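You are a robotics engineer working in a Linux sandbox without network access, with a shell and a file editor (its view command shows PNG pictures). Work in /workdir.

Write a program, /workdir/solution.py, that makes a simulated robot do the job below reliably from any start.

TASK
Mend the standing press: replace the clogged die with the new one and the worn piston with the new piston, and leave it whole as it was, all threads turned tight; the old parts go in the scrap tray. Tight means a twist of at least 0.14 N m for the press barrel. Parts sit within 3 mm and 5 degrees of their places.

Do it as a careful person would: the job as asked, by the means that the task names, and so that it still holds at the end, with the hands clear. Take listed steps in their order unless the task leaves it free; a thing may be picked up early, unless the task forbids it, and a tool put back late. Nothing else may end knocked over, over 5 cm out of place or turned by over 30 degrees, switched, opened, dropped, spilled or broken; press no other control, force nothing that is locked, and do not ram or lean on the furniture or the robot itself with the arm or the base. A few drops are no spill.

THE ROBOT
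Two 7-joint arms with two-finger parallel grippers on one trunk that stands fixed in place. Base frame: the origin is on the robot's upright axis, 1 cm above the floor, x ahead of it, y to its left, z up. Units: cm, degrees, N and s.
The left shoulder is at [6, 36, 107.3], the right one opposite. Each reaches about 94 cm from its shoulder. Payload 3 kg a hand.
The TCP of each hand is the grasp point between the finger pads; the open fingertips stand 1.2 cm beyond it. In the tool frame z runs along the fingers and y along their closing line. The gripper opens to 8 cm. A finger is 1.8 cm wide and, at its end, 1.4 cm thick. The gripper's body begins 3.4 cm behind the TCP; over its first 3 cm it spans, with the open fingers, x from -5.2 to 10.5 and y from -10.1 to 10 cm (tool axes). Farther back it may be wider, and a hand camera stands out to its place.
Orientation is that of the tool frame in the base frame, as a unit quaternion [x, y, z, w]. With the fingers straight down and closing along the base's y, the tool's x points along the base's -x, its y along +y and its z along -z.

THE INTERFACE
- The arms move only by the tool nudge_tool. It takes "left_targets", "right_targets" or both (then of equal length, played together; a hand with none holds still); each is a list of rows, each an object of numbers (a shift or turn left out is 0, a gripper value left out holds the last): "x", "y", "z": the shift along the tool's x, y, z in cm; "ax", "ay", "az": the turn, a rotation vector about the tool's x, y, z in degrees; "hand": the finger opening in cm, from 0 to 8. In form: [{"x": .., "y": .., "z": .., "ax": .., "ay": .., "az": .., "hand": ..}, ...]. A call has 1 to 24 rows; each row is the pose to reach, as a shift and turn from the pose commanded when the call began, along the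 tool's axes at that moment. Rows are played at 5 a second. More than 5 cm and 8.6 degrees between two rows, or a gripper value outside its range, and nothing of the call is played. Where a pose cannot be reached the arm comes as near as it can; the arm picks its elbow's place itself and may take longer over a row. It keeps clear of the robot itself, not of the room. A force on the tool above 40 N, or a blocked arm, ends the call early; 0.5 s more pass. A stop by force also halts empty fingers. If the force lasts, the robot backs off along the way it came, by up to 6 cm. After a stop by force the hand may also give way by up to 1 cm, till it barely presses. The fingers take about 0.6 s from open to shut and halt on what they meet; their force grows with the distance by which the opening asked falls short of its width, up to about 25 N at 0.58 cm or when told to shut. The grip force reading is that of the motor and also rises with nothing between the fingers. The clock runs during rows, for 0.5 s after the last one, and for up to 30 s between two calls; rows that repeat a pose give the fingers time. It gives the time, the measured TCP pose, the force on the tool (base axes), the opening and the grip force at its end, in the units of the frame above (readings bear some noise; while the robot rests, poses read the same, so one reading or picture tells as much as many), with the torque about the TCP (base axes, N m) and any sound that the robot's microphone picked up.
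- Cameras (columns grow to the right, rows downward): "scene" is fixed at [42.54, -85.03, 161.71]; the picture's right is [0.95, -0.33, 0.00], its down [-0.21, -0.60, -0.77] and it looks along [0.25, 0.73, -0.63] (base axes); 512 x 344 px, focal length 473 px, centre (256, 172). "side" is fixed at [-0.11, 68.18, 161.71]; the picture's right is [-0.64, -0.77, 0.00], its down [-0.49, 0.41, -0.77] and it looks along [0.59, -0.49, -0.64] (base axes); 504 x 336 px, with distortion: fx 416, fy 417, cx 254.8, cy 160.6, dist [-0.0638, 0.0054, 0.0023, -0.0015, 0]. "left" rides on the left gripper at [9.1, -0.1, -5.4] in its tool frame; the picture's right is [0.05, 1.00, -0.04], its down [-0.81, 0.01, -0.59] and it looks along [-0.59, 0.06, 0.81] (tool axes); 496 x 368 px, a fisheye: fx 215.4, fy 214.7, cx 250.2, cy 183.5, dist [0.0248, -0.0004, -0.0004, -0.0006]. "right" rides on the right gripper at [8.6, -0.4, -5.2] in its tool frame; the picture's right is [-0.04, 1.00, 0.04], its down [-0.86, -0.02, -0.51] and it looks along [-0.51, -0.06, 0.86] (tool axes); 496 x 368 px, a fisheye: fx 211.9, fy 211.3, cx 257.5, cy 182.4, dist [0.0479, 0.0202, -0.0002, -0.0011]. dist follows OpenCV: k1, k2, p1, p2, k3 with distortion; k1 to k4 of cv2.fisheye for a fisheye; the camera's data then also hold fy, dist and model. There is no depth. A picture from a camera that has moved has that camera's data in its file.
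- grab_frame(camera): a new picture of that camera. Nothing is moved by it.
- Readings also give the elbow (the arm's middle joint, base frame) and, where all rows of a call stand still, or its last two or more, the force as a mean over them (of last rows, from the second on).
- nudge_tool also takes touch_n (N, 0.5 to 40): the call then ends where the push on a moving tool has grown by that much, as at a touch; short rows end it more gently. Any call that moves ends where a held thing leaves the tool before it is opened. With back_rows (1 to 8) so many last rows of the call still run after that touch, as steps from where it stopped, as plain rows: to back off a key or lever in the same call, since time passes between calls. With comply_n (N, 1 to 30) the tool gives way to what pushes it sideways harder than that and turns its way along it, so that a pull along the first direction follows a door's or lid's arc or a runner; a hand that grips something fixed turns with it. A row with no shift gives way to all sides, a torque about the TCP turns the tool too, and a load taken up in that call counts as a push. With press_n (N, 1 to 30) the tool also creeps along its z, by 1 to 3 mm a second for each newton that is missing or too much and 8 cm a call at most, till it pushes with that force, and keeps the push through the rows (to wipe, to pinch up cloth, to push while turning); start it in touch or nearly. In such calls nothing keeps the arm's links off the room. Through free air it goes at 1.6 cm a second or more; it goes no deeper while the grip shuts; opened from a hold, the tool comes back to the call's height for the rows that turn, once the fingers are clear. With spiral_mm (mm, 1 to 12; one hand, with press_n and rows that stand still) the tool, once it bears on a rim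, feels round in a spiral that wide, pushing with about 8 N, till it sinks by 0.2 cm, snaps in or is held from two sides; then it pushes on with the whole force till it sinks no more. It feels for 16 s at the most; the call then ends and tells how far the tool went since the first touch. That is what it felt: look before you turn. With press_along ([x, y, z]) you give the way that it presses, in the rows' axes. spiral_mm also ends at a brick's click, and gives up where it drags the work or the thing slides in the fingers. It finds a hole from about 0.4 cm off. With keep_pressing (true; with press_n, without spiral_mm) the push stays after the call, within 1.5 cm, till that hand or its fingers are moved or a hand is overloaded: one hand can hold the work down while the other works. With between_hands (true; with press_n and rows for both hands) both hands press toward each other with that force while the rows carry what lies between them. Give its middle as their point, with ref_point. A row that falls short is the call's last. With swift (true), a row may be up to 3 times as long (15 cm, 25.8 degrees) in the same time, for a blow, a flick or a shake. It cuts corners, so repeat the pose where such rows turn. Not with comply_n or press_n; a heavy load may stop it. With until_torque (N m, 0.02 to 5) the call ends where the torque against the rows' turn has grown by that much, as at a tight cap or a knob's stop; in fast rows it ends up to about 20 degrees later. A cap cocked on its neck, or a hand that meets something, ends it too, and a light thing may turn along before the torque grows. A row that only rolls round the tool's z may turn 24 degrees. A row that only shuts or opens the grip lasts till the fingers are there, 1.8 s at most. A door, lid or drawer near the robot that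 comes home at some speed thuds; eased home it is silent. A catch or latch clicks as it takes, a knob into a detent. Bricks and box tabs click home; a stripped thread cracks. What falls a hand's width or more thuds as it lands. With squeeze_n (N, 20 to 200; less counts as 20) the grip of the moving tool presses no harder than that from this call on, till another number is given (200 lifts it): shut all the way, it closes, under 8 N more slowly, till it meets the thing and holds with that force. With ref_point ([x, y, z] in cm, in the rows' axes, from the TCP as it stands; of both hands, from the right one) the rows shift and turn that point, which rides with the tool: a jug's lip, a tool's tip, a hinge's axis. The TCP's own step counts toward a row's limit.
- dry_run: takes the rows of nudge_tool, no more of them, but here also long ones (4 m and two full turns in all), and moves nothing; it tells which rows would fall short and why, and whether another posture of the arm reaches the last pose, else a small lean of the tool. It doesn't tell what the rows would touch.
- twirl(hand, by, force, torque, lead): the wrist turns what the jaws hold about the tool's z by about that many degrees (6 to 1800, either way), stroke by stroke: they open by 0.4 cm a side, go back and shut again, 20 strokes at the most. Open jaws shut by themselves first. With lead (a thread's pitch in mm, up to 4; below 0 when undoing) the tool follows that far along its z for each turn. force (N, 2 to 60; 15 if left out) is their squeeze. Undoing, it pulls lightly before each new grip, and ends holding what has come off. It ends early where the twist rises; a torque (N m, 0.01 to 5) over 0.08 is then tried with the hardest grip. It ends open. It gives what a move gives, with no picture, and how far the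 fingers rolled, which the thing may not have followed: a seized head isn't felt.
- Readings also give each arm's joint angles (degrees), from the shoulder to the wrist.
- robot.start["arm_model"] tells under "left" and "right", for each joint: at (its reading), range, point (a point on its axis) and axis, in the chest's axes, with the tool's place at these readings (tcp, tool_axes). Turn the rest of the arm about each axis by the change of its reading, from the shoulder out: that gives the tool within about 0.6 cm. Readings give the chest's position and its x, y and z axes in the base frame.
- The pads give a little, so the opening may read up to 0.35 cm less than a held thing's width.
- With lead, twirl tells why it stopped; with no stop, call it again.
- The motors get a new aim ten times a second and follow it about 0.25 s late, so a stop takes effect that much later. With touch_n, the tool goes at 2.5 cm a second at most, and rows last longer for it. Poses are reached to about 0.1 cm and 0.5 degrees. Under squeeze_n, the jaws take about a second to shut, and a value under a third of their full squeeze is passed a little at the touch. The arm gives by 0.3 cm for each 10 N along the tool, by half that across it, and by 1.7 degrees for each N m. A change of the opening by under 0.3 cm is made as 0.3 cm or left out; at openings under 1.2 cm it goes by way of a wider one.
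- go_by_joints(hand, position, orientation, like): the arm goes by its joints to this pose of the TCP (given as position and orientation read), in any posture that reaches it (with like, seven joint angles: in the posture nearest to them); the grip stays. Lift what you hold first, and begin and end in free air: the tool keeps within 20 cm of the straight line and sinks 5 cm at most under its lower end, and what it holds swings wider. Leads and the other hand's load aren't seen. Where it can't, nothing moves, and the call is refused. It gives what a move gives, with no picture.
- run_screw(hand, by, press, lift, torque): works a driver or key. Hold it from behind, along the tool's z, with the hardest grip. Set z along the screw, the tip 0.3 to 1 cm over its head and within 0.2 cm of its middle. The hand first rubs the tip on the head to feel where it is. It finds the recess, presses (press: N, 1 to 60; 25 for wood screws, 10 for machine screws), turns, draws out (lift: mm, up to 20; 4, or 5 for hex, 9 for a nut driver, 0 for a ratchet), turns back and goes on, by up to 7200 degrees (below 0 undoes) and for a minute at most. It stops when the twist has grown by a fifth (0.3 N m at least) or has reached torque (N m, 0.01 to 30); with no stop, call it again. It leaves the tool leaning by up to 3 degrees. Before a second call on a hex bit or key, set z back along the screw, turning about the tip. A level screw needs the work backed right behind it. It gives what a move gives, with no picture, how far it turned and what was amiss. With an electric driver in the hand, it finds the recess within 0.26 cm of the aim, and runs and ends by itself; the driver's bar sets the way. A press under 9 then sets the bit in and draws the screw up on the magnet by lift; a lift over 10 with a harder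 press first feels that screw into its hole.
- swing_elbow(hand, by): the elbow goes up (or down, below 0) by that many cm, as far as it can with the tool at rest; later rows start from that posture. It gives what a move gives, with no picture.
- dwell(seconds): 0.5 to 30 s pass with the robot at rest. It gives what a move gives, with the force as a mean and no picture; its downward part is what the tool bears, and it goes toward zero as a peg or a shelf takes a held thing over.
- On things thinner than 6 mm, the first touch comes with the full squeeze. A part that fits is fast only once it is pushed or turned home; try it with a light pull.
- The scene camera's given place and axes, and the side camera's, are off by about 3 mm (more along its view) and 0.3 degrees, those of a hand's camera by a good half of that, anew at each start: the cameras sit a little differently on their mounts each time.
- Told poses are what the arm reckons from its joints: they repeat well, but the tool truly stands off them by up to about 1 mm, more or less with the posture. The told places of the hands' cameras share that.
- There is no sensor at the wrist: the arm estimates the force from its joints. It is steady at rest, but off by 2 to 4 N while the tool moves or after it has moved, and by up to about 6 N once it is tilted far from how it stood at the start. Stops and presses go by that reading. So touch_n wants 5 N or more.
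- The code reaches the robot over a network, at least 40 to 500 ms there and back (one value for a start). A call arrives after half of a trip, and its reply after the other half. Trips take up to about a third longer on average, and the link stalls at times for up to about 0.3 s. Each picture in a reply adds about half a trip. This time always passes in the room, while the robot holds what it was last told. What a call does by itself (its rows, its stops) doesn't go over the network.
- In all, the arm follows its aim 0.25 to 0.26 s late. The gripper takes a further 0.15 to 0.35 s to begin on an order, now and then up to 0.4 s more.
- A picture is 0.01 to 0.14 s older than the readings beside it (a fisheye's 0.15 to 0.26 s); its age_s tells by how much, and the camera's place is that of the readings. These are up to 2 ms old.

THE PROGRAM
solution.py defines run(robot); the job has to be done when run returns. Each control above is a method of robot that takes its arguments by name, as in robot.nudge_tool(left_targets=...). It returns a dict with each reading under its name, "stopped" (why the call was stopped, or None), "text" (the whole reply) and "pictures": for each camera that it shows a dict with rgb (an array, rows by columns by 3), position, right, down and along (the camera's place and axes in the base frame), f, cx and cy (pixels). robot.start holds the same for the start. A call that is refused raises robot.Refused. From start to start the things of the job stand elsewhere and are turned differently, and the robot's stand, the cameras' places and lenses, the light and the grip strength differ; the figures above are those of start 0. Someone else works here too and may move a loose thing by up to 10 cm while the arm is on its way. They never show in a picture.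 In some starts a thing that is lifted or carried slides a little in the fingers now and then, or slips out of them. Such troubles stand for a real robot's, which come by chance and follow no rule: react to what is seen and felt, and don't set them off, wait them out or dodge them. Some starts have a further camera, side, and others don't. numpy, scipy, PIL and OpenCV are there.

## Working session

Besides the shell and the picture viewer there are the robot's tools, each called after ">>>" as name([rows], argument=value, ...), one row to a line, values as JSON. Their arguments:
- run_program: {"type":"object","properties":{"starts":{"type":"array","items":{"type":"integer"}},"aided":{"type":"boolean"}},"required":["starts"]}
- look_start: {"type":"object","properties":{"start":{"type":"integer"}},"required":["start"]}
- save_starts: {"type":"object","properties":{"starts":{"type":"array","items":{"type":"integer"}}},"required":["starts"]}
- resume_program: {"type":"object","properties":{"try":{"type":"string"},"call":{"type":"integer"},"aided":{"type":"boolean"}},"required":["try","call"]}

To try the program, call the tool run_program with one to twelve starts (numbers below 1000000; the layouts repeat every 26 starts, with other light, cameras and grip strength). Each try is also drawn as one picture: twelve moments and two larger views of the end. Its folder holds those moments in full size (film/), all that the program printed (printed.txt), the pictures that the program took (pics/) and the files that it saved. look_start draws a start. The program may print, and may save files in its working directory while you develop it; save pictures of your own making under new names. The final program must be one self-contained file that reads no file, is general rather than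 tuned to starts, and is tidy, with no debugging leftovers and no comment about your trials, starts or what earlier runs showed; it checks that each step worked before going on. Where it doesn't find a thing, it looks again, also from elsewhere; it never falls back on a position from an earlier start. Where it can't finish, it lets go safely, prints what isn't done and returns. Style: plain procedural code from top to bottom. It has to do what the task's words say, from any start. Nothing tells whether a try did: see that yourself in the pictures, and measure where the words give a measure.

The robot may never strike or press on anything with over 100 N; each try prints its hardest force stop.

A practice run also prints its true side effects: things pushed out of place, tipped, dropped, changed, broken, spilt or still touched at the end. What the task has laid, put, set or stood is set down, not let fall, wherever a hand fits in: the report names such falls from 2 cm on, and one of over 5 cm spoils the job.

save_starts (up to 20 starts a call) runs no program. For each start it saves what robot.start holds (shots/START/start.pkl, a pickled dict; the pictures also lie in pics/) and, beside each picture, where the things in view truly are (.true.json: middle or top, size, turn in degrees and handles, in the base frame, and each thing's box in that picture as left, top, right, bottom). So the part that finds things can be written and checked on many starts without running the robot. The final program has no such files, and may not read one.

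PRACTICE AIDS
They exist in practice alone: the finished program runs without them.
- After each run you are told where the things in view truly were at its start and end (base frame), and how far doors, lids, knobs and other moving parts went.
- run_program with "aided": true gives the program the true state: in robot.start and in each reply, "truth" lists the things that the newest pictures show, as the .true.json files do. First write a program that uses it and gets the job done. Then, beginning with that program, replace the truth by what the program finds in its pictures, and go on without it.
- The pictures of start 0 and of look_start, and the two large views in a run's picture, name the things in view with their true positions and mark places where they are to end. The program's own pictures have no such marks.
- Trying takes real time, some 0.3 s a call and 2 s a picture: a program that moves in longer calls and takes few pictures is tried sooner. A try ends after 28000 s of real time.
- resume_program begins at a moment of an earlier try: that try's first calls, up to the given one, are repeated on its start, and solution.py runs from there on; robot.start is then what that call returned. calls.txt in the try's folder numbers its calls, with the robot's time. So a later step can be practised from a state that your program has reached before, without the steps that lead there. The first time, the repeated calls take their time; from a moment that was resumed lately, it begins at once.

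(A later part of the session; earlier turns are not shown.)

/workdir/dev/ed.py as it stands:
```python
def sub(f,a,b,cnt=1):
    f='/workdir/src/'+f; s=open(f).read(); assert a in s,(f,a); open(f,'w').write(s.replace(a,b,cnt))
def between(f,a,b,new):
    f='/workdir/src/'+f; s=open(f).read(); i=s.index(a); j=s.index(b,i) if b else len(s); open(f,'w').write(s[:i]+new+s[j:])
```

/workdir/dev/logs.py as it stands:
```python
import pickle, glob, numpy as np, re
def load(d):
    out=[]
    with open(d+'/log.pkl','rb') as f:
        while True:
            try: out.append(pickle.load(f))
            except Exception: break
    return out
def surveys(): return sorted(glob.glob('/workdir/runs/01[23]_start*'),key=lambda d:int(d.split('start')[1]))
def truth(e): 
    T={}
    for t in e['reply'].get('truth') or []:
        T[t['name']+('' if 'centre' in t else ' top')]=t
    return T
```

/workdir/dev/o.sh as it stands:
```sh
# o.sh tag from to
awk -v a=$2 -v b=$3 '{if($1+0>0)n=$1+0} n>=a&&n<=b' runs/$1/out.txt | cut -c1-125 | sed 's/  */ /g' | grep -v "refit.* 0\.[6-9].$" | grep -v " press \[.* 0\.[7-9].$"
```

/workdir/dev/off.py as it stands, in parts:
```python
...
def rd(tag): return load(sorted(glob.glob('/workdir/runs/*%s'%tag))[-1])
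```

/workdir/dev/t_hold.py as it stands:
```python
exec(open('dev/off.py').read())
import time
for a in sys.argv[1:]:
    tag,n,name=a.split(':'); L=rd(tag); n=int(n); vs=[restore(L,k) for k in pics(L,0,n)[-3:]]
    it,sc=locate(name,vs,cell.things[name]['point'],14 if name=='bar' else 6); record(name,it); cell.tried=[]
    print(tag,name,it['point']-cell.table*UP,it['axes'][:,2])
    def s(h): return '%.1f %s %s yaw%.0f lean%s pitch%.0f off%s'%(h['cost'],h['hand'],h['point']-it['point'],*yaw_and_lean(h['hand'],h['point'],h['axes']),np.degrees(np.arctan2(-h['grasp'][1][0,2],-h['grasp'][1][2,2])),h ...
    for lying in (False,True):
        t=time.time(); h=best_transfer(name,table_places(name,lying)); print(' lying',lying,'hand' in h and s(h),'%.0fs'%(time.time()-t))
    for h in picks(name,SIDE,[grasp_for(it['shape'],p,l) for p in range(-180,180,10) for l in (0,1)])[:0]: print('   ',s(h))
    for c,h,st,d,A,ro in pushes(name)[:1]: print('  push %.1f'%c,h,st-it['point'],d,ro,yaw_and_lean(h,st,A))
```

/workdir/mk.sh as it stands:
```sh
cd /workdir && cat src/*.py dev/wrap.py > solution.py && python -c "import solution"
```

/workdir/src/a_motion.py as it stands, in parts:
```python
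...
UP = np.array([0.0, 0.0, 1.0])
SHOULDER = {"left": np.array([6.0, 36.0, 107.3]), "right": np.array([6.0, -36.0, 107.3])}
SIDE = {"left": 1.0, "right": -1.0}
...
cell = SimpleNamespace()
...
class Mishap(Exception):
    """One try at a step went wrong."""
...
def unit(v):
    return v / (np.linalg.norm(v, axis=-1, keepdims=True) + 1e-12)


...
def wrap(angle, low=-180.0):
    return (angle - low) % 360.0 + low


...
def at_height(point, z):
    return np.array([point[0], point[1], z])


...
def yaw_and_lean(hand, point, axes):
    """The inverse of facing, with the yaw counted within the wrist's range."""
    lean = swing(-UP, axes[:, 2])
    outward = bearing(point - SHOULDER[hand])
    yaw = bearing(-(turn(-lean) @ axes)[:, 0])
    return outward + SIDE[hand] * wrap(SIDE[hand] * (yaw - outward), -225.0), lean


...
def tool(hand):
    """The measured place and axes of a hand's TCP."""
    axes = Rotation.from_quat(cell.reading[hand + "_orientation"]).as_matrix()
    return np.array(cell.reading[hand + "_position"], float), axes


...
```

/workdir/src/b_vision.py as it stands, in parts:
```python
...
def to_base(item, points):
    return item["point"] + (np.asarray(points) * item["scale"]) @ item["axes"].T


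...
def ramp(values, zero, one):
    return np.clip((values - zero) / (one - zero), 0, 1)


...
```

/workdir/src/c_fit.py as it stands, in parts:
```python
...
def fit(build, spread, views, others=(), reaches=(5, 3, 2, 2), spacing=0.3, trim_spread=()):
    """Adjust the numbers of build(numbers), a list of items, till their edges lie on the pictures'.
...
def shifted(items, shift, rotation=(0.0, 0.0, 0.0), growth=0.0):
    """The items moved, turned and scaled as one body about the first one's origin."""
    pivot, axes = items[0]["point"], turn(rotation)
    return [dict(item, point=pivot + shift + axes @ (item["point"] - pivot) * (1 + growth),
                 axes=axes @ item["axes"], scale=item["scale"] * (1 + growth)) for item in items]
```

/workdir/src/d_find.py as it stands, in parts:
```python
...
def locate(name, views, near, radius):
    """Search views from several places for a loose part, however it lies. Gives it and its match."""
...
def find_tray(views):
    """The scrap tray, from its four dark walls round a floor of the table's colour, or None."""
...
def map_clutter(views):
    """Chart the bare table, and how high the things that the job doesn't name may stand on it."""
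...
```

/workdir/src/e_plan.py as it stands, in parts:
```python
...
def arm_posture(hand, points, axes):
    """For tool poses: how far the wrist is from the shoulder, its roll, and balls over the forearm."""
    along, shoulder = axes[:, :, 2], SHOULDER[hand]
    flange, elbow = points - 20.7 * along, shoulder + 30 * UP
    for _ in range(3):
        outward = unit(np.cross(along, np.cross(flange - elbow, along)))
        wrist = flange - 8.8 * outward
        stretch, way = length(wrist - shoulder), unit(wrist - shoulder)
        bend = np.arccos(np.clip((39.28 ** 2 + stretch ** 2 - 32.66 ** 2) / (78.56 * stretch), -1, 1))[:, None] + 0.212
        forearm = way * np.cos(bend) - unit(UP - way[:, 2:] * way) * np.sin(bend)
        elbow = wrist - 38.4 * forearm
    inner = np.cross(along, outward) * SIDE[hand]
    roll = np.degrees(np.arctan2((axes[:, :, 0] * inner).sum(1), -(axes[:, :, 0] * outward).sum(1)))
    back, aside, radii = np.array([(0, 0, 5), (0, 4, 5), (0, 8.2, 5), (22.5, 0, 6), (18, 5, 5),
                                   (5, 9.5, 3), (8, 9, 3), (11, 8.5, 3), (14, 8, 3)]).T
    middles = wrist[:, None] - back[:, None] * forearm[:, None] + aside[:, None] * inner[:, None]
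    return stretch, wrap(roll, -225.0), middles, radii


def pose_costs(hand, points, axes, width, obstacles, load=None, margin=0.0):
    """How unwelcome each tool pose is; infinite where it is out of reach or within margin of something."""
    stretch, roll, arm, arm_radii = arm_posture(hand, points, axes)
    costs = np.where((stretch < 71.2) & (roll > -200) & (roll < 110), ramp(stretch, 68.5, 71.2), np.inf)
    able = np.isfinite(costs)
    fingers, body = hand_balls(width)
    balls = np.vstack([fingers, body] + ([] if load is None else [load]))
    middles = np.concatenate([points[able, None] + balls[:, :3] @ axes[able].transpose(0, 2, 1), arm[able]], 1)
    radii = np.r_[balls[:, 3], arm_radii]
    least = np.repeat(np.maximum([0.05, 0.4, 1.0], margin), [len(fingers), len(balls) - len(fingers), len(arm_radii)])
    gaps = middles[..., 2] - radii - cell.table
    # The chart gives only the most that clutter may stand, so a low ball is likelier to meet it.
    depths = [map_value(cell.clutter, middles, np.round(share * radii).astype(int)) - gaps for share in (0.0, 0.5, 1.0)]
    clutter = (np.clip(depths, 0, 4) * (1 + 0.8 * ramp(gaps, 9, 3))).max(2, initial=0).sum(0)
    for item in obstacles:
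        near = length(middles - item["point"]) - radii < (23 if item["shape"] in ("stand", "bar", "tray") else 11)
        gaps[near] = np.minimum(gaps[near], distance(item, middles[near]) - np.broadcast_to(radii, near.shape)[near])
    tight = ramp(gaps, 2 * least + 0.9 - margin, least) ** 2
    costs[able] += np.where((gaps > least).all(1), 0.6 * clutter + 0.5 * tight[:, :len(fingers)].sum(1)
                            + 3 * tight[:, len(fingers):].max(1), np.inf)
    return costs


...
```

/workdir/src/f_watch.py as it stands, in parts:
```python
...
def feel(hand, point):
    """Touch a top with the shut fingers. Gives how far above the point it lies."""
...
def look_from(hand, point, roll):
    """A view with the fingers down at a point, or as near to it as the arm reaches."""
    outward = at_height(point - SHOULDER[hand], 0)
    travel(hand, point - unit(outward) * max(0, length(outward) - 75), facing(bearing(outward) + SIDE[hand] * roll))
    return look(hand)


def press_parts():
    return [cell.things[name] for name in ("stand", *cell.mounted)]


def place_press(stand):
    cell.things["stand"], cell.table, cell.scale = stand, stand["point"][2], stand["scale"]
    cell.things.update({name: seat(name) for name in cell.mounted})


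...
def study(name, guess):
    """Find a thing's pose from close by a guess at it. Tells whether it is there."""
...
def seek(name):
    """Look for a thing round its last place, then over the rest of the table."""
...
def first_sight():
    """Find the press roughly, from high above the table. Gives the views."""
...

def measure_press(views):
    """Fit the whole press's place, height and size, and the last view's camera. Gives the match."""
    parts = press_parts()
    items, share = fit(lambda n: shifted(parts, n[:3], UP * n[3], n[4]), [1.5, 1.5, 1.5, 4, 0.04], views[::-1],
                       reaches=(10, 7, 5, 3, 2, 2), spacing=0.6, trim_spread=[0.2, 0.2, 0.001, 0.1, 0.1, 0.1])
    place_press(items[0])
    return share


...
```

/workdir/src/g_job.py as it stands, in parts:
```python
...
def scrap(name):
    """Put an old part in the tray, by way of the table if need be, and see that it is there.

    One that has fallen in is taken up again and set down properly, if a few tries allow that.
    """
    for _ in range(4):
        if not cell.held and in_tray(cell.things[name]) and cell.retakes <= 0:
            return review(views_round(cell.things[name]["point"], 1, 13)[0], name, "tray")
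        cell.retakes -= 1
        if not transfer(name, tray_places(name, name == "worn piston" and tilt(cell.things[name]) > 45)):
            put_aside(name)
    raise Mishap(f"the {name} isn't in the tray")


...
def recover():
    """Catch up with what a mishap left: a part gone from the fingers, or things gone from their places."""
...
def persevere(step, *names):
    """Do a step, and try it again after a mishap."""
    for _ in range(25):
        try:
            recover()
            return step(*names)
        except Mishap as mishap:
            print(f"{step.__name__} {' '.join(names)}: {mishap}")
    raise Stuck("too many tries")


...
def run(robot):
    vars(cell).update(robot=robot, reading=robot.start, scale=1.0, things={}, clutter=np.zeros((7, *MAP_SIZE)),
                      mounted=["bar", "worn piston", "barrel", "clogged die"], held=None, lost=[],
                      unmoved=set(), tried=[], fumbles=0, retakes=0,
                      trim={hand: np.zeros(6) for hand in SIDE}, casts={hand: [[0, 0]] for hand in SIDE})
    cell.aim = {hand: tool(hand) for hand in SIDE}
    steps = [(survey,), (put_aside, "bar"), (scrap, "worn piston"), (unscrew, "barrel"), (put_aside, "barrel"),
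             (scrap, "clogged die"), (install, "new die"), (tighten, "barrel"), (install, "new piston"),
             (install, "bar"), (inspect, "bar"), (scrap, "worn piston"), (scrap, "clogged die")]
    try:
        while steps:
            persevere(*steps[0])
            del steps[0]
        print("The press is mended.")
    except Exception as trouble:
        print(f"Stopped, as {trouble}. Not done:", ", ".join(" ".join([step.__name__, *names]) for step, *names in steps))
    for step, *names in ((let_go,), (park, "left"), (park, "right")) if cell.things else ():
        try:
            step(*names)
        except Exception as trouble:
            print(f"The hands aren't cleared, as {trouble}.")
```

```bash
cd /workdir && python - <<'E'
exec(open('/workdir/dev/ed.py').read())
between('f_watch.py','def measure_press(','','''def true_up(views, spread, trim_spread):
    """Fit the press's place, turn and size together with the place of the camera that took the views."""
    parts = press_parts()
    items, share = fit(lambda n: shifted(parts, n[:3], UP * n[3], n[4]), spread, views,
                       reaches=(14, 10, 7, 5, 3, 2, 2), spacing=0.6, trim_spread=trim_spread)
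    if share < 0.68:
        raise Mishap("the press doesn't show clearly")
    return items[0]


def survey():
    """Find the press, the tray and the spares, chart the table, and true up both hand cameras."""
    cell.trim = {hand: np.zeros(6) for hand in SIDE}
    high = [view for view in first_sight() if view["hand"] == "left"]
    stand = cell.things["stand"]
    over = [look_from("left", to_base(stand, z * UP), roll) for z, roll in ((28, 0), (22, 90), (22, 0), (22, -90), (22, -180))]
    beside = [look_from("left", to_base(stand, [22, -8, 22]), roll) for roll in (-90, 0, 90)]
    place_press(true_up(high + over + beside, [1.5, 1.5, 1.5, 4, 0.04], [0.3, 0.3, 0.001, 0.25, 0.25, 0.25]))

    height = feel("left", to_base(cell.things["bar"], 0.7 * UP))
    if abs(height) > 1.2:
        raise Mishap("the bar isn't felt where it is seen")
    cell.trim["left"] = cell.trim["left"] - height * np.eye(6)[2]
    place_press(shifted(press_parts(), height * UP)[0])

    # The two arms reckon their places a little differently, so the press may seem shifted to the right one.
    across = [look_from("right", to_base(stand, [x, -4, z]), roll)
              for x, z, roll in ((-22, 26, 0), (-22, 26, -90), (-6, 23, -150), (-6, 23, -30), (-6, 23, 90))]
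    true_up(across, [0.1, 0.1, 1e-4, 1e-4, 1e-6], [0.25] * 6)

    tray = find_tray(across[:2] + over[:2])
    if tray:
        cell.things["tray"] = tray
    map_clutter(over + beside + across)
    for name in ("block", "new piston", "new die", "block"):
        item, match = locate(name, beside + over[-2:], stand["point"], 45)
        if match > 0.4:
            cell.things[name] = item
    map_clutter(over + beside + across)


def find(name):
    """See a spare from close by, and search for what the survey has missed."""
    if name not in cell.things or name != "tray" and not study(name, cell.things[name]):
        seek(name)
''')
sub('g_job.py','''    steps = [(survey,), (put_aside, "bar"), (scrap, "worn piston"), (unscrew, "barrel"), (put_aside, "barrel"),
''','''    steps = [(survey,), (find, "tray"), (find, "new piston"), (find, "new die"),
             (put_aside, "bar"), (scrap, "worn piston"), (unscrew, "barrel"), (put_aside, "barrel"),
''')
sub('g_job.py','''unmoved=set(), tried=[], fumbles=0, retakes=0,
                      trim={hand: np.zeros(6) for hand in SIDE}, casts''','''unmoved=set(), tried=[], fumbles=0, retakes=0, casts''')
E
sh dev/o.sh 024_start230 50 80 | grep locate;  sh dev/o.sh 024_start230 475 790 | grep -v "== install\|== put_aside\|== seek"
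```

```text
52 locate block -> [81.44 16.7 73.19] t0 0.83
52 locate new piston -> [72.72 14.11 74.57] t86 0.75
52 locate new die -> [83.87 20.79 75.07] t0 0.79
52 locate block -> [81.44 16.7 73.19] t0 0.84
65 locate new piston -> [72.74 14.09 74.54] t86 0.79
79 locate new die -> [83.88 20.63 75.07] t0 0.82
479 lower left -> 0.02
480 feel left -> 0.02
481 == pick new piston left lean4 c3.6 t799
494 grasp [1.51 0. 0.92] p-90.1 w2.28
496 == set_down t821
496 == set_down t821
498 check_grasp -> 0.00
498 grasp [1.51 0. 0.92] p-90.1 w2.28
501 lower left -> -0.01
517 locate new piston -> [67.95 18.07 74.65] t86 0.81
518 == pick new piston left lean46 c5.0 t856
install new piston: the left hand stopped on its way (the arm fell short)
522 == pick new piston left lean46 c9.0 t869
install new piston: the hand met something on its way to the new piston
541 locate new piston -> [67.95 18.07 74.49] t87 0.82
552 locate new piston -> [67.95 18.05 74.62] t86 0.81
553 == pick new piston left lean4 c3.1 t915
563 grasp [-2.83 0. 0.86] p-90.0 w2.88
565 == set_down t939
565 == set_down t939
567 check_grasp -> 0.00
567 grasp [-2.83 0. 0.86] p-90.0 w2.88
570 lower left -> 0.06
588 locate new piston -> [69.97 13.94 74.65] t86 0.80
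589 == pick new piston left lean46 c5.0 t973
install new piston: the hand met something on its way to the new piston
609 locate new piston -> [69.95 13.95 74.55] t87 0.78
620 locate new piston -> [69.99 13.94 74.61] t86 0.80
621 == pick new piston left lean46 c9.0 t1028
install new piston: the hand met something on its way to the new piston
641 locate new piston -> [69.96 13.95 74.51] t87 0.78
652 locate new piston -> [69.98 13.94 74.61] t86 0.81
653 == pick new piston left lean4 c3.2 t1084
653 == shove new piston t1084
656 lower left -> 0.09
install new piston: the new piston had to be pushed free
669 locate new piston -> [69.37 12.93 74.51] t87 0.81
680 locate new piston -> [69.38 12.95 74.64] t86 0.82
681 == pick new piston left lean4 c3.2 t1144
689 grasp [-2.88 -0. 0.91] p-90.0 w2.85
691 == set_down t1165
691 == set_down t1165
693 check_grasp -> 0.00
693 grasp [-2.88 -0. 0.91] p-90.0 w2.85
696 lower left -> 0.07
710 locate new piston -> [69.98 15.96 74.63] t87 0.80
711 == pick new piston left lean47 c5.0 t1195
install new piston: the hand met something on its way to the new piston
731 locate new piston -> [69.97 15.98 74.53] t87 0.79
740 locate new piston -> [70. 15.96 74.6 ] t86 0.82
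741 == pick new piston left lean46 c9.0 t1251
755 grasp [1.58 0. 2.5 ] p40.6 w2.91
757 == set_down t1278
762 check_grasp -> 0.11
762 grasp [1.58 0. 2.5 ] p40.6 w2.91
765 lower left -> 0.15
771 == pick new piston left lean0 c0.1 t1302
779 grasp [-0.02 -0. 3.27] p0.1 w2.91
781 == mate new piston t1316
785 check_grasp -> 0.00
785 grasp [-0.02 -0. 3.27] p0.1 w2.91
785 stand True [-0.07 -0.03] -0.0
790 lower left -> -0.52
```

```bash
cd /workdir && cat dev/calls.py; python dev/calls.py 024_start230 518-525; python dev/calls.py 024_start230 592-594;  python dev/calls.py 024_start230 624-626; python dev/calls.py 024_start230 714-716; python dev/calls.py 024_start230 745-752
```

```text
exec(open('dev/off.py').read())
L=rd(sys.argv[1]); a,b=map(int,sys.argv[2].split('-')); names=sys.argv[3:]
for e in L[a:b+1]:
    r=e['reply']; T=truth(e); kw=e['kw']; h='right' if 'right_targets' in kw else 'left'
    if names and names[0]=='press_n' and 'press_n' not in kw: continue
    s=' '.join('%s y%s t%s'%(T[n]['centre'],T[n]['yaw'],T[n]['tilt']) for n in names if n in T)
    if e['name']=='nudge_tool':
        rows=kw[h+'_targets']; print(e['n'],e['stack'][-2][:6],len(rows),'az%.0f'%rows[-1].get('az',0),r[h+'_position'],'q%.0f'%r[h+'_joint angles'][6],r[h+'_force'],r[h+'_moment'][2],'w',r[h+'_gripper_width'],(r['stopped'] or '')[4:16],s)
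    elif s: print(e['n'],'pic',s)
518 reach_ 2 az0 [68.01, 18.0, 86.18] q-111 [-1.3, 1.2, 2.4] -0.02 w 5.28  
519 move 5 az-0 [67.98, 18.01, 99.75] q-114 [-2.1, 1.4, 0.8] -0.02 w 5.28  
520 move 14 az72 [65.27, 19.7, 99.83] q-205 [3.0, 2.7, 1.9] -0.44 w 5.28  
521 move 7 az0 [65.37, 19.71, 80.16] q-209 [3.2, 1.4, 1.4] -0.35 w 5.28  
522 reach_ 2 az0 [65.37, 19.71, 80.19] q-209 [3.5, 1.5, 1.2] -0.42 w 5.28  
523 move 1 az0 [65.37, 19.73, 79.23] q-209 [1.7, 1.8, 1.5] -0.24 w 5.28  
592 move 7 az-0 [67.25, 15.5, 79.09] q-209 [3.3, 1.6, 0.6] -0.29 w 5.28  
624 move 7 az0 [67.18, 15.46, 79.11] q-204 [3.0, 1.4, 3.0] -0.33 w 5.28  
714 move 7 az0 [67.28, 17.63, 79.08] q-203 [2.1, 1.7, 1.0] -0.26 w 5.25  
747 move 1 az0 [67.21, 17.57, 78.14] q-209 [2.7, 1.1, 4.3] -0.23 w 5.25  
748 move 16 az-0 [67.45, 17.6, 75.68] q-208 [2.4, 1.8, 2.1] -0.19 w 5.25  
749 settle 1 az0 [67.43, 17.59, 75.47] q-208 [1.9, 1.9, 3.3] -0.18 w 5.25  
750 settle 1 az0 [67.47, 17.7, 75.11] q-208 [3.0, 2.4, 2.5] -0.4 w 5.25  
751 settle 1 az0 [67.49, 17.68, 75.14] q-208 [3.3, 2.5, 2.3] -0.43 w 5.25  
752 settle 1 az0 [67.57, 17.57, 75.24] q-208 [3.2, 1.9, 2.3] -0.42 w 5.25  
```

```bash
cd /workdir && cat > /tmp/a.py <<'E'
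exec(open('dev/off.py').read())
L=rd('024_start230')
for n in (519,520,521,523,591,592,623,624,713,714,746,748):
    r=L[n]['reply']
    if 'left_position' not in r: continue
    cell.reading=r; p,A=tool('left'); s,roll,_,_=arm_posture('left',p[None],A[None])
    print(n,r['left_joint angles'],r['left_elbow'],'pred',s,roll,yaw_and_lean('left',p,A)); 
    if n in (521,523): print(r['text'][:330])
print([ (j['range']) for j in L[0]['reply']['arm_model']['left']['joints']] if 'joints' in L[0]['reply']['arm_model']['left'] else L[0]['reply']['arm_model']['left'])
E
python /tmp/a.py;  python dev/calls.py 024_start230 526-528; python dev/calls.py 024_start230 595-597;  python dev/calls.py 024_start230 627-629; python dev/calls.py 024_start230 717-719
```

```text
519 [-0.7, 21.6, 19.0, 101.6, -8.0, 58.0, -113.7] [24.91, 33.61, 133.81] pred [57.28] [-118.93] (np.float64(-134.971774702365), array([-0.15,  0.06,  0.  ]))
520 [-45.9, 20.4, 60.8, 138.4, 0.4, -12.4, -205.2] [21.5, 41.61, 135.51] pred [47.23] [75.13] (np.float64(-210.91476656088992), array([-23.84, -39.84,   0.  ]))
521 [-18.3, 47.2, 30.0, 130.2, -6.4, -33.2, -209.1] [33.9, 40.89, 123.49] pred [51.86] [26.63] (np.float64(-211.03488032876197), array([-23.94, -39.56,   0.  ]))
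clock: 868.9
left_position: [65.37, 19.71, 80.16]
left_orientation: [0.886, -0.246, 0.378, 0.106]
left_force: [3.2, 1.4, 1.4]
left_moment: [0.06, 0.44, -0.35]
left_gripper_width: 5.28
left_finger_force: 0.1
left_joint angles: [-18.3, 47.2, 30.0, 130.2, -6.4, -33.2, -209.1]
left_elbow: [33.9, 40.89, 123.49]
left hand out of reach
523 [-18.4, 48.6, 29.7, 129.4, -7.6, -32.6, -208.9] [34.3, 41.1, 122.81] pred [52.08] [28.1] (np.float64(-211.36114918462937), array([-24.42, -38.63,   0.  ]))
clock: 872.7
left_position: [65.37, 19.73, 79.23]
left_orientation: [0.887, -0.249, 0.372, 0.111]
left_force: [1.7, 1.8, 1.5]
left_moment: [0.01, 0.24, -0.24]
left_gripper_width: 5.28
left_finger_force: 0.1
left_joint angles: [-18.4, 48.6, 29.7, 129.4, -7.6, -32.6, -208.9]
left_elbow: [34.3, 41.1, 122.81]
right_position: [44.05,
591 [-13.4, 19.6, 21.3, 123.4, -68.0, -12.5, -134.0] [24.01, 37.22, 134.51] pred [50.01] [80.5] (np.float64(-210.039660637933), array([-23.27, -40.36,   0.  ]))
592 [-9.4, 50.2, 27.4, 123.6, 0.0, -33.0, -209.3] [35.19, 37.0, 121.89] pred [55.14] [25.14] (np.float64(-210.16014016726933), array([-23.4 , -40.19,   0.  ]))
623 [-20.3, 19.1, 32.3, 129.8, -35.9, -11.6, -165.2] [23.4, 37.79, 134.9] pred [49.9] [83.1] (np.float64(-209.73443151454492), array([-23.17, -40.02,   0.  ]))
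624 [-7.1, 49.2, 24.3, 123.7, -3.0, -32.8, -204.3] [35.0, 36.21, 122.2] pred [55.14] [25.83] (np.float64(-209.7344315145449), array([-23.28, -39.99,   0.  ]))
713 [-29.7, 20.1, 40.9, 131.9, -29.2, -11.8, -175.3] [23.21, 39.59, 134.81] pred [49.35] [78.91] (np.float64(-210.43361683169175), array([-23.64, -40.22,   0.  ]))
714 [-10.0, 49.0, 23.8, 124.6, -8.1, -33.0, -202.7] [34.89, 37.69, 122.29] pred [54.35] [26.18] (np.float64(-210.55400805296551), array([-23.67, -40.18,   0.  ]))
748 [-11.4, 54.9, 25.8, 121.3, -5.2, -33.0, -208.5] [36.2, 38.4, 119.4] pred [55.56] [25.49] (np.float64(-210.42306240655665), array([-23.29, -39.03,   0.  ]))
{'at': [13.18, 0.8, 5.98, 114.71, -0.1, 64.5, 19.16], 'range': [[-164.0, 164.0], [-99.0, 99.0], [-164.0, 164.0], [6.0, 174.0], [-164.0, 164.0], [-33.0, 179.0], [-209.0, 119.0]], 'point': [[6.0, 36.0, 0.0], [6.0, 36.0, 0.0], [6.43, 35.9, 31.6], [14.22, 33.19, 31.48], [50.31, 20.64, 22.39], [50.31, 20.64, 22.39], [58.62, 17.74, 11.69]], 'axis': [[0.0, 0.0, -1.0], [0.228, 0.9737, 0.0], [-0.0136, 0.0032, -0.9999], [0.3282, 0.9446, -0.0015], [-0.8523, 0.2968, 0.4306], [0.329, 0.9443, 0.0002], [0.0001, -0.0002, 1.0]], 'slides': [False, False, False, False, False, False, False], 'tcp': [58.62, 17.75, 1.69], 'tool_axes': [[-1.0, 0.0008, 0.0001], [0.0008, 1.0, 0.0002], [-0.0001, 0.0002, -1.0]]}
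526 move 1 az0 [65.37, 19.73, 79.24] q-209 [1.7, 1.8, 1.5] -0.23 w 5.28  
527 move 6 az-0 [65.39, 19.75, 83.17] q-196 [4.6, 1.5, 1.2] -0.18 w 5.28  
528 views_ 2 az0 [65.39, 19.75, 83.19] q-196 [4.7, 1.6, 1.7] -0.2 w 7.98  
595 move 1 az0 [67.42, 15.46, 78.2] q-209 [3.3, 1.7, 0.6] -0.35 w 5.28  
596 move 16 az-0 [67.4, 15.52, 77.41] q-209 [3.6, 1.7, 1.7] -0.26 w 5.28  
597 move 6 az-0 [67.46, 15.5, 81.44] q-198 [5.0, 1.7, 2.2] -0.42 w 5.28  
627 move 1 az0 [67.25, 15.57, 78.05] q-209 [4.0, 1.2, 3.4] -0.28 w 5.28  
628 move 15 az-0 [67.38, 15.52, 77.21] q-209 [4.5, 2.4, 2.1] -0.44 w 5.28  
629 move 6 az-0 [67.44, 15.51, 81.19] q-197 [2.5, 1.4, 3.5] -0.34 w 5.28  
717 move 1 az-0 [67.23, 17.45, 78.17] q-209 [1.9, 1.5, 2.1] -0.24 w 5.25  
718 move 16 az-0 [67.45, 17.57, 76.7] q-209 [4.6, 0.8, 3.9] -0.38 w 5.25  
719 move 6 az0 [67.42, 17.61, 80.66] q-196 [4.1, 1.9, 0.8] -0.49 w 5.25  
```

```bash
cd /workdir && cat > /tmp/a.py <<'E'
exec(open('dev/off.py').read())
rows=[]
for d in sorted(glob.glob('runs/02[0-4]_start*')+glob.glob('runs/01[6-9]_start*')):
    try: L=load(d)
    except Exception: continue
    for e in L:
        if e['name']!='nudge_tool': continue
        h='right' if 'right_targets' in e['kw'] else 'left'; r=e['reply']; cell.reading=r; p,A=tool(h)
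        if A[2,2]>-0.97: rows.append((d,e['n'],h,p,A,r[h+'_joint angles'],'out of reach' in r['text']))
pickle.dump(rows,open('/tmp/leans.pkl','wb')); print(len(rows))
E
python /tmp/a.py
cat > /tmp/b.py <<'E'
exec(open('dev/off.py').read())
rows=pickle.load(open('/tmp/leans.pkl','rb')); out=[]
for d,n,h,p,A,q,oor in rows:
    s,roll,mid,_=arm_posture(h,p[None],A[None]); wrist=mid[0,0]; fore=unit(mid[0,0]-mid[0,3]); along=A[:,2]; outward=unit(p-20.7*along-wrist)
    j6=np.degrees(np.arctan2(fore@outward,fore@along)); hz=unit(at_height(p-SHOULDER[h],0))
    out.append((q[5],j6,outward@hz,wrap(roll[0]-q[6]),q[4],oor))
out=np.array(out)
for lo in range(-40,130,10):
    m=(out[:,0]>=lo)&(out[:,0]<lo+10)
    if m.any(): print(lo,m.sum(),'j6',np.percentile(out[m,1],[0,50,100]).round(),'o.h',np.percentile(out[m,2],[0,50,100]),'rollerr',np.percentile(abs(out[m,3]),[50,90,100]).round(),'j5',np.percentile(abs(out[m,4]),[50,100]).round(),int(out[m,5].sum()))
E
python /tmp/b.py
```

```text
1123
-40 45 j6 [-1. 16. 33.] o.h [-0.77 -0.5  -0.28] rollerr [126. 133. 179.] j5 [ 6. 44.] 8
-30 2 j6 [-4. -4. -4.] o.h [-0.77 -0.76 -0.76] rollerr [115. 117. 118.] j5 [47. 47.] 0
-20 13 j6 [ 4.  7. 22.] o.h [-0.03  0.09  0.17] rollerr [100. 113. 146.] j5 [35. 68.] 0
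-10 32 j6 [-2. 14. 18.] o.h [-0.16  0.1   0.83] rollerr [  3.  36. 102.] j5 [ 77. 110.] 0
0 30 j6 [-5. 11. 19.] o.h [-0.78  0.38  0.97] rollerr [10. 55. 80.] j5 [ 36. 135.] 0
10 87 j6 [ 3. 16. 39.] o.h [-0.45  0.74  0.97] rollerr [ 12.  73. 104.] j5 [ 28. 137.] 0
20 198 j6 [11. 26. 50.] o.h [-0.68  0.86  0.97] rollerr [12. 37. 74.] j5 [ 25. 148.] 0
30 170 j6 [22. 36. 53.] o.h [-0.68  0.92  0.96] rollerr [10. 31. 71.] j5 [ 27. 159.] 0
40 177 j6 [29. 44. 61.] o.h [0.2  0.91 0.97] rollerr [ 5. 15. 24.] j5 [ 21. 106.] 0
50 118 j6 [30. 53. 66.] o.h [-0.4   0.94  0.98] rollerr [ 4. 15. 25.] j5 [ 27. 137.] 1
60 104 j6 [56. 68. 79.] o.h [0.72 0.84 0.97] rollerr [ 3. 11. 14.] j5 [19. 66.] 0
70 114 j6 [69. 75. 83.] o.h [0.78 0.92 0.97] rollerr [ 3.  9. 16.] j5 [25. 54.] 0
80 13 j6 [76. 82. 88.] o.h [0.83 0.93 0.98] rollerr [ 4.  9. 15.] j5 [21. 49.] 0
90 10 j6 [91. 94. 95.] o.h [0.85 0.93 0.96] rollerr [ 3.  7. 13.] j5 [14. 21.] 0
100 4 j6 [100. 101. 101.] o.h [0.96 0.97 0.97] rollerr [3. 3. 4.] j5 [8. 9.] 1
110 4 j6 [110. 113. 117.] o.h [0.63 0.76 0.88] rollerr [2. 3. 3.] j5 [6. 7.] 1
120 2 j6 [122. 123. 123.] o.h [0.7  0.71 0.71] rollerr [4. 4. 4.] j5 [14. 14.] 0
```

```bash
cd /workdir && python - <<'E'
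exec(open('/workdir/dev/ed.py').read())
sub('e_plan.py','''    """For tool poses: how far the wrist is from the shoulder, its roll, and balls over the forearm."""''','''    """For tool poses: the wrist's distance from the shoulder, its roll, its backward bend, and balls over the forearm."""''')
sub('e_plan.py','''    return stretch, wrap(roll, -225.0), middles, radii''','''    return stretch, wrap(roll, -225.0), -(outward * unit(way * [1, 1, 0])).sum(1), middles, radii''')
sub('e_plan.py','''    stretch, roll, arm, arm_radii = arm_posture(hand, points, axes)
    costs = np.where((stretch < 71.2) & (roll > -200) & (roll < 110), ramp(stretch, 68.5, 71.2), np.inf)
''','''    stretch, roll, backward, arm, arm_radii = arm_posture(hand, points, axes)
    strain = ramp(stretch, 68.5, 71.2) + 10 * ramp(backward, -0.3, 0.3)
    costs = np.where((stretch < 71.2) & (roll > -200) & (roll < 110), strain, np.inf)
''')
E
python dev/t_hold.py "024_start230:65:new piston" "024_start230:517:new piston"; sh dev/o.sh 024_start228 305 830 | grep -v "== install\|== put_aside\|== seek\|== shove"
```

```text
024_start230 new piston [72.74 14.09  1.35] [-0.97 -0.22  0.08]
 lying False False 0s
 lying True 4.2 left [1.53 0.35 0.78] yaw13 lean[-0.99  4.33  0.  ] pitch-90 off[1.5 0.  0.9] 2s
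  push -0.7 left [ 4.33 -3.77  0.24] [-3.77  3.28  0.  ] False (np.float64(-131.05368273702382), array([ 0., -0.,  0.]))
024_start230 new piston [67.95 18.07  1.46] [-0.86  0.51  0.06]
 lying False 8.2 right [-2.73  1.59  0.48] yaw144 lean[-17.95 -43.72   0.  ] pitch40 off[1.83 0.   2.63] 0s
 lying True 3.8 left [ 1.33 -0.8   0.81] yaw-31 lean[ 1.81  3.   -0.  ] pitch-90 off[1.5 0.  0.9] 2s
  push -0.4 left [-2.01  4.75  0.3 ] [ 1.95 -4.6   0.  ] False (np.float64(-67.06163569171883), array([ 0., -0.,  0.]))
305 == pick new die left lean23 c5.3 t635
316 grasp [ 0.05 -0. 1.09] p9.9 w3.04
318 == set_down t667
318 STOP stopped in row 3 (left hand): the held thing left the tool; the commanded pose is now the measured one ['install',
install new die: the left hand stopped on its way (stopped in row 3 (left hand): the held thing left the tool; the commanded 
335 locate new die -> [71.53 46.16 74.56] t90 0.76
350 locate new die -> [71.52 46.19 74.57] t90 0.76
351 == pick new die left lean10 c25.9 t738
install new die: the hand met something on its way to the new die
375 locate new die -> [71.53 46.15 74.54] t90 0.74
391 locate new die -> [71.53 46.18 74.55] t89 0.79
392 == pick new die left lean39 c26.8 t824
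394 lower left -> 3.33
install new die: the new die had to be pushed free
410 locate new die -> [71.51 46.18 74.52] t90 0.72
426 locate new die -> [71.52 46.16 74.58] t89 0.78
427 == pick new die left lean39 c26.8 t907
install new die: the hand met something on its way to the new die
449 locate new die -> [71.52 46.14 74.51] t90 0.72
465 locate new die -> [71.53 46.16 74.58] t90 0.78
466 == pick new die left lean10 c29.9 t994
468 lower left -> 3.25
install new die: the new die had to be pushed free
485 locate new die -> [71.5 46.14 74.51] t89 0.72
500 locate new die -> [71.52 46.15 74.57] t89 0.77
501 == pick new die left lean9 c29.9 t1075
install new die: the hand met something on its way to the new die
525 locate new die -> [71.52 46.14 74.52] t90 0.73
541 locate new die -> [71.5 46.17 74.59] t89 0.77
542 == pick new die left lean39 c30.7 t1162
545 lower left -> 3.21
install new die: the new die had to be pushed free
561 locate new die -> [71.51 46.13 74.54] t90 0.74
577 locate new die -> [71.52 46.15 74.59] t89 0.78
578 == pick new die left lean39 c30.6 t1245
install new die: the hand met something on its way to the new die
600 locate new die -> [71.53 46.13 74.59] t90 0.74
616 locate new die -> [71.51 46.16 74.57] t89 0.78
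619 lower left -> 0.87
install new die: the new die had to be pushed free
636 locate new die -> [71.52 46.15 74.53] t90 0.74
652 locate new die -> [71.53 46.15 74.63] t90 0.76
656 lower left -> 0.70
install new die: the new die had to be pushed free
672 locate new die -> [71.52 46.12 74.55] t90 0.73
688 locate new die -> [71.51 46.16 74.56] t90 0.77
691 lower left -> 0.60
install new die: the new die had to be pushed free
707 locate new die -> [71.53 46.12 74.53] t90 0.75
723 locate new die -> [71.5 46.18 74.52] t90 0.77
728 lower left -> 0.11
install new die: the new die had to be pushed free
748 locate new die -> [75.43 46.8 74.55] t90 0.74
763 locate new die -> [75.42 46.82 74.58] t89 0.76
764 == pick new die left lean22 c14.2 t1681
778 grasp [-0.22 0. 0.89] p-80.1 w3.04
780 == set_down t1712
780 == set_down t1712
784 check_grasp -> 0.00
784 grasp [-0.22 0. 0.89] p-80.1 w3.04
787 lower left -> 0.38
800 locate new die -> [59.87 -0.81 73.78] t0 0.89
801 == pick new die left lean0 c0.5 t1754
809 grasp [ 0. -0. 1.09] p0.2 w3.04
811 == mate new die t1775
815 check_grasp -> 0.00
815 grasp [ 0. -0. 1.09] p0.2 w3.04
815 stand True [0. 0.] 0.0
818 lower left -> -0.50
819 lower left -> -0.09
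828 lower left -> -0.03
829 feel left -> -0.03
830 == tighten barrel t1815
830 == pick barrel left lean0 c0.0 t1815
```

```bash
cd /workdir && python - <<'E'
exec(open('/workdir/dev/ed.py').read())
sub('g_job.py','''    for _ in range(25):
        try:
            recover()''','''    for _ in range(40):
        try:
            recover()''')
s=open('dev/wrap.py').read()
s=s.replace("""    return r
def judge(name""","""    if _sys._getframe(1).f_code.co_name == 'true_up': print(PX.n - 1, '   true_up %.2f' % r[1], cell.trim)
    return r
def judge(name""")
open('dev/wrap.py','w').write(s)
E
sh mk.sh && python -c "import solution"
```

```text
(no output)
```

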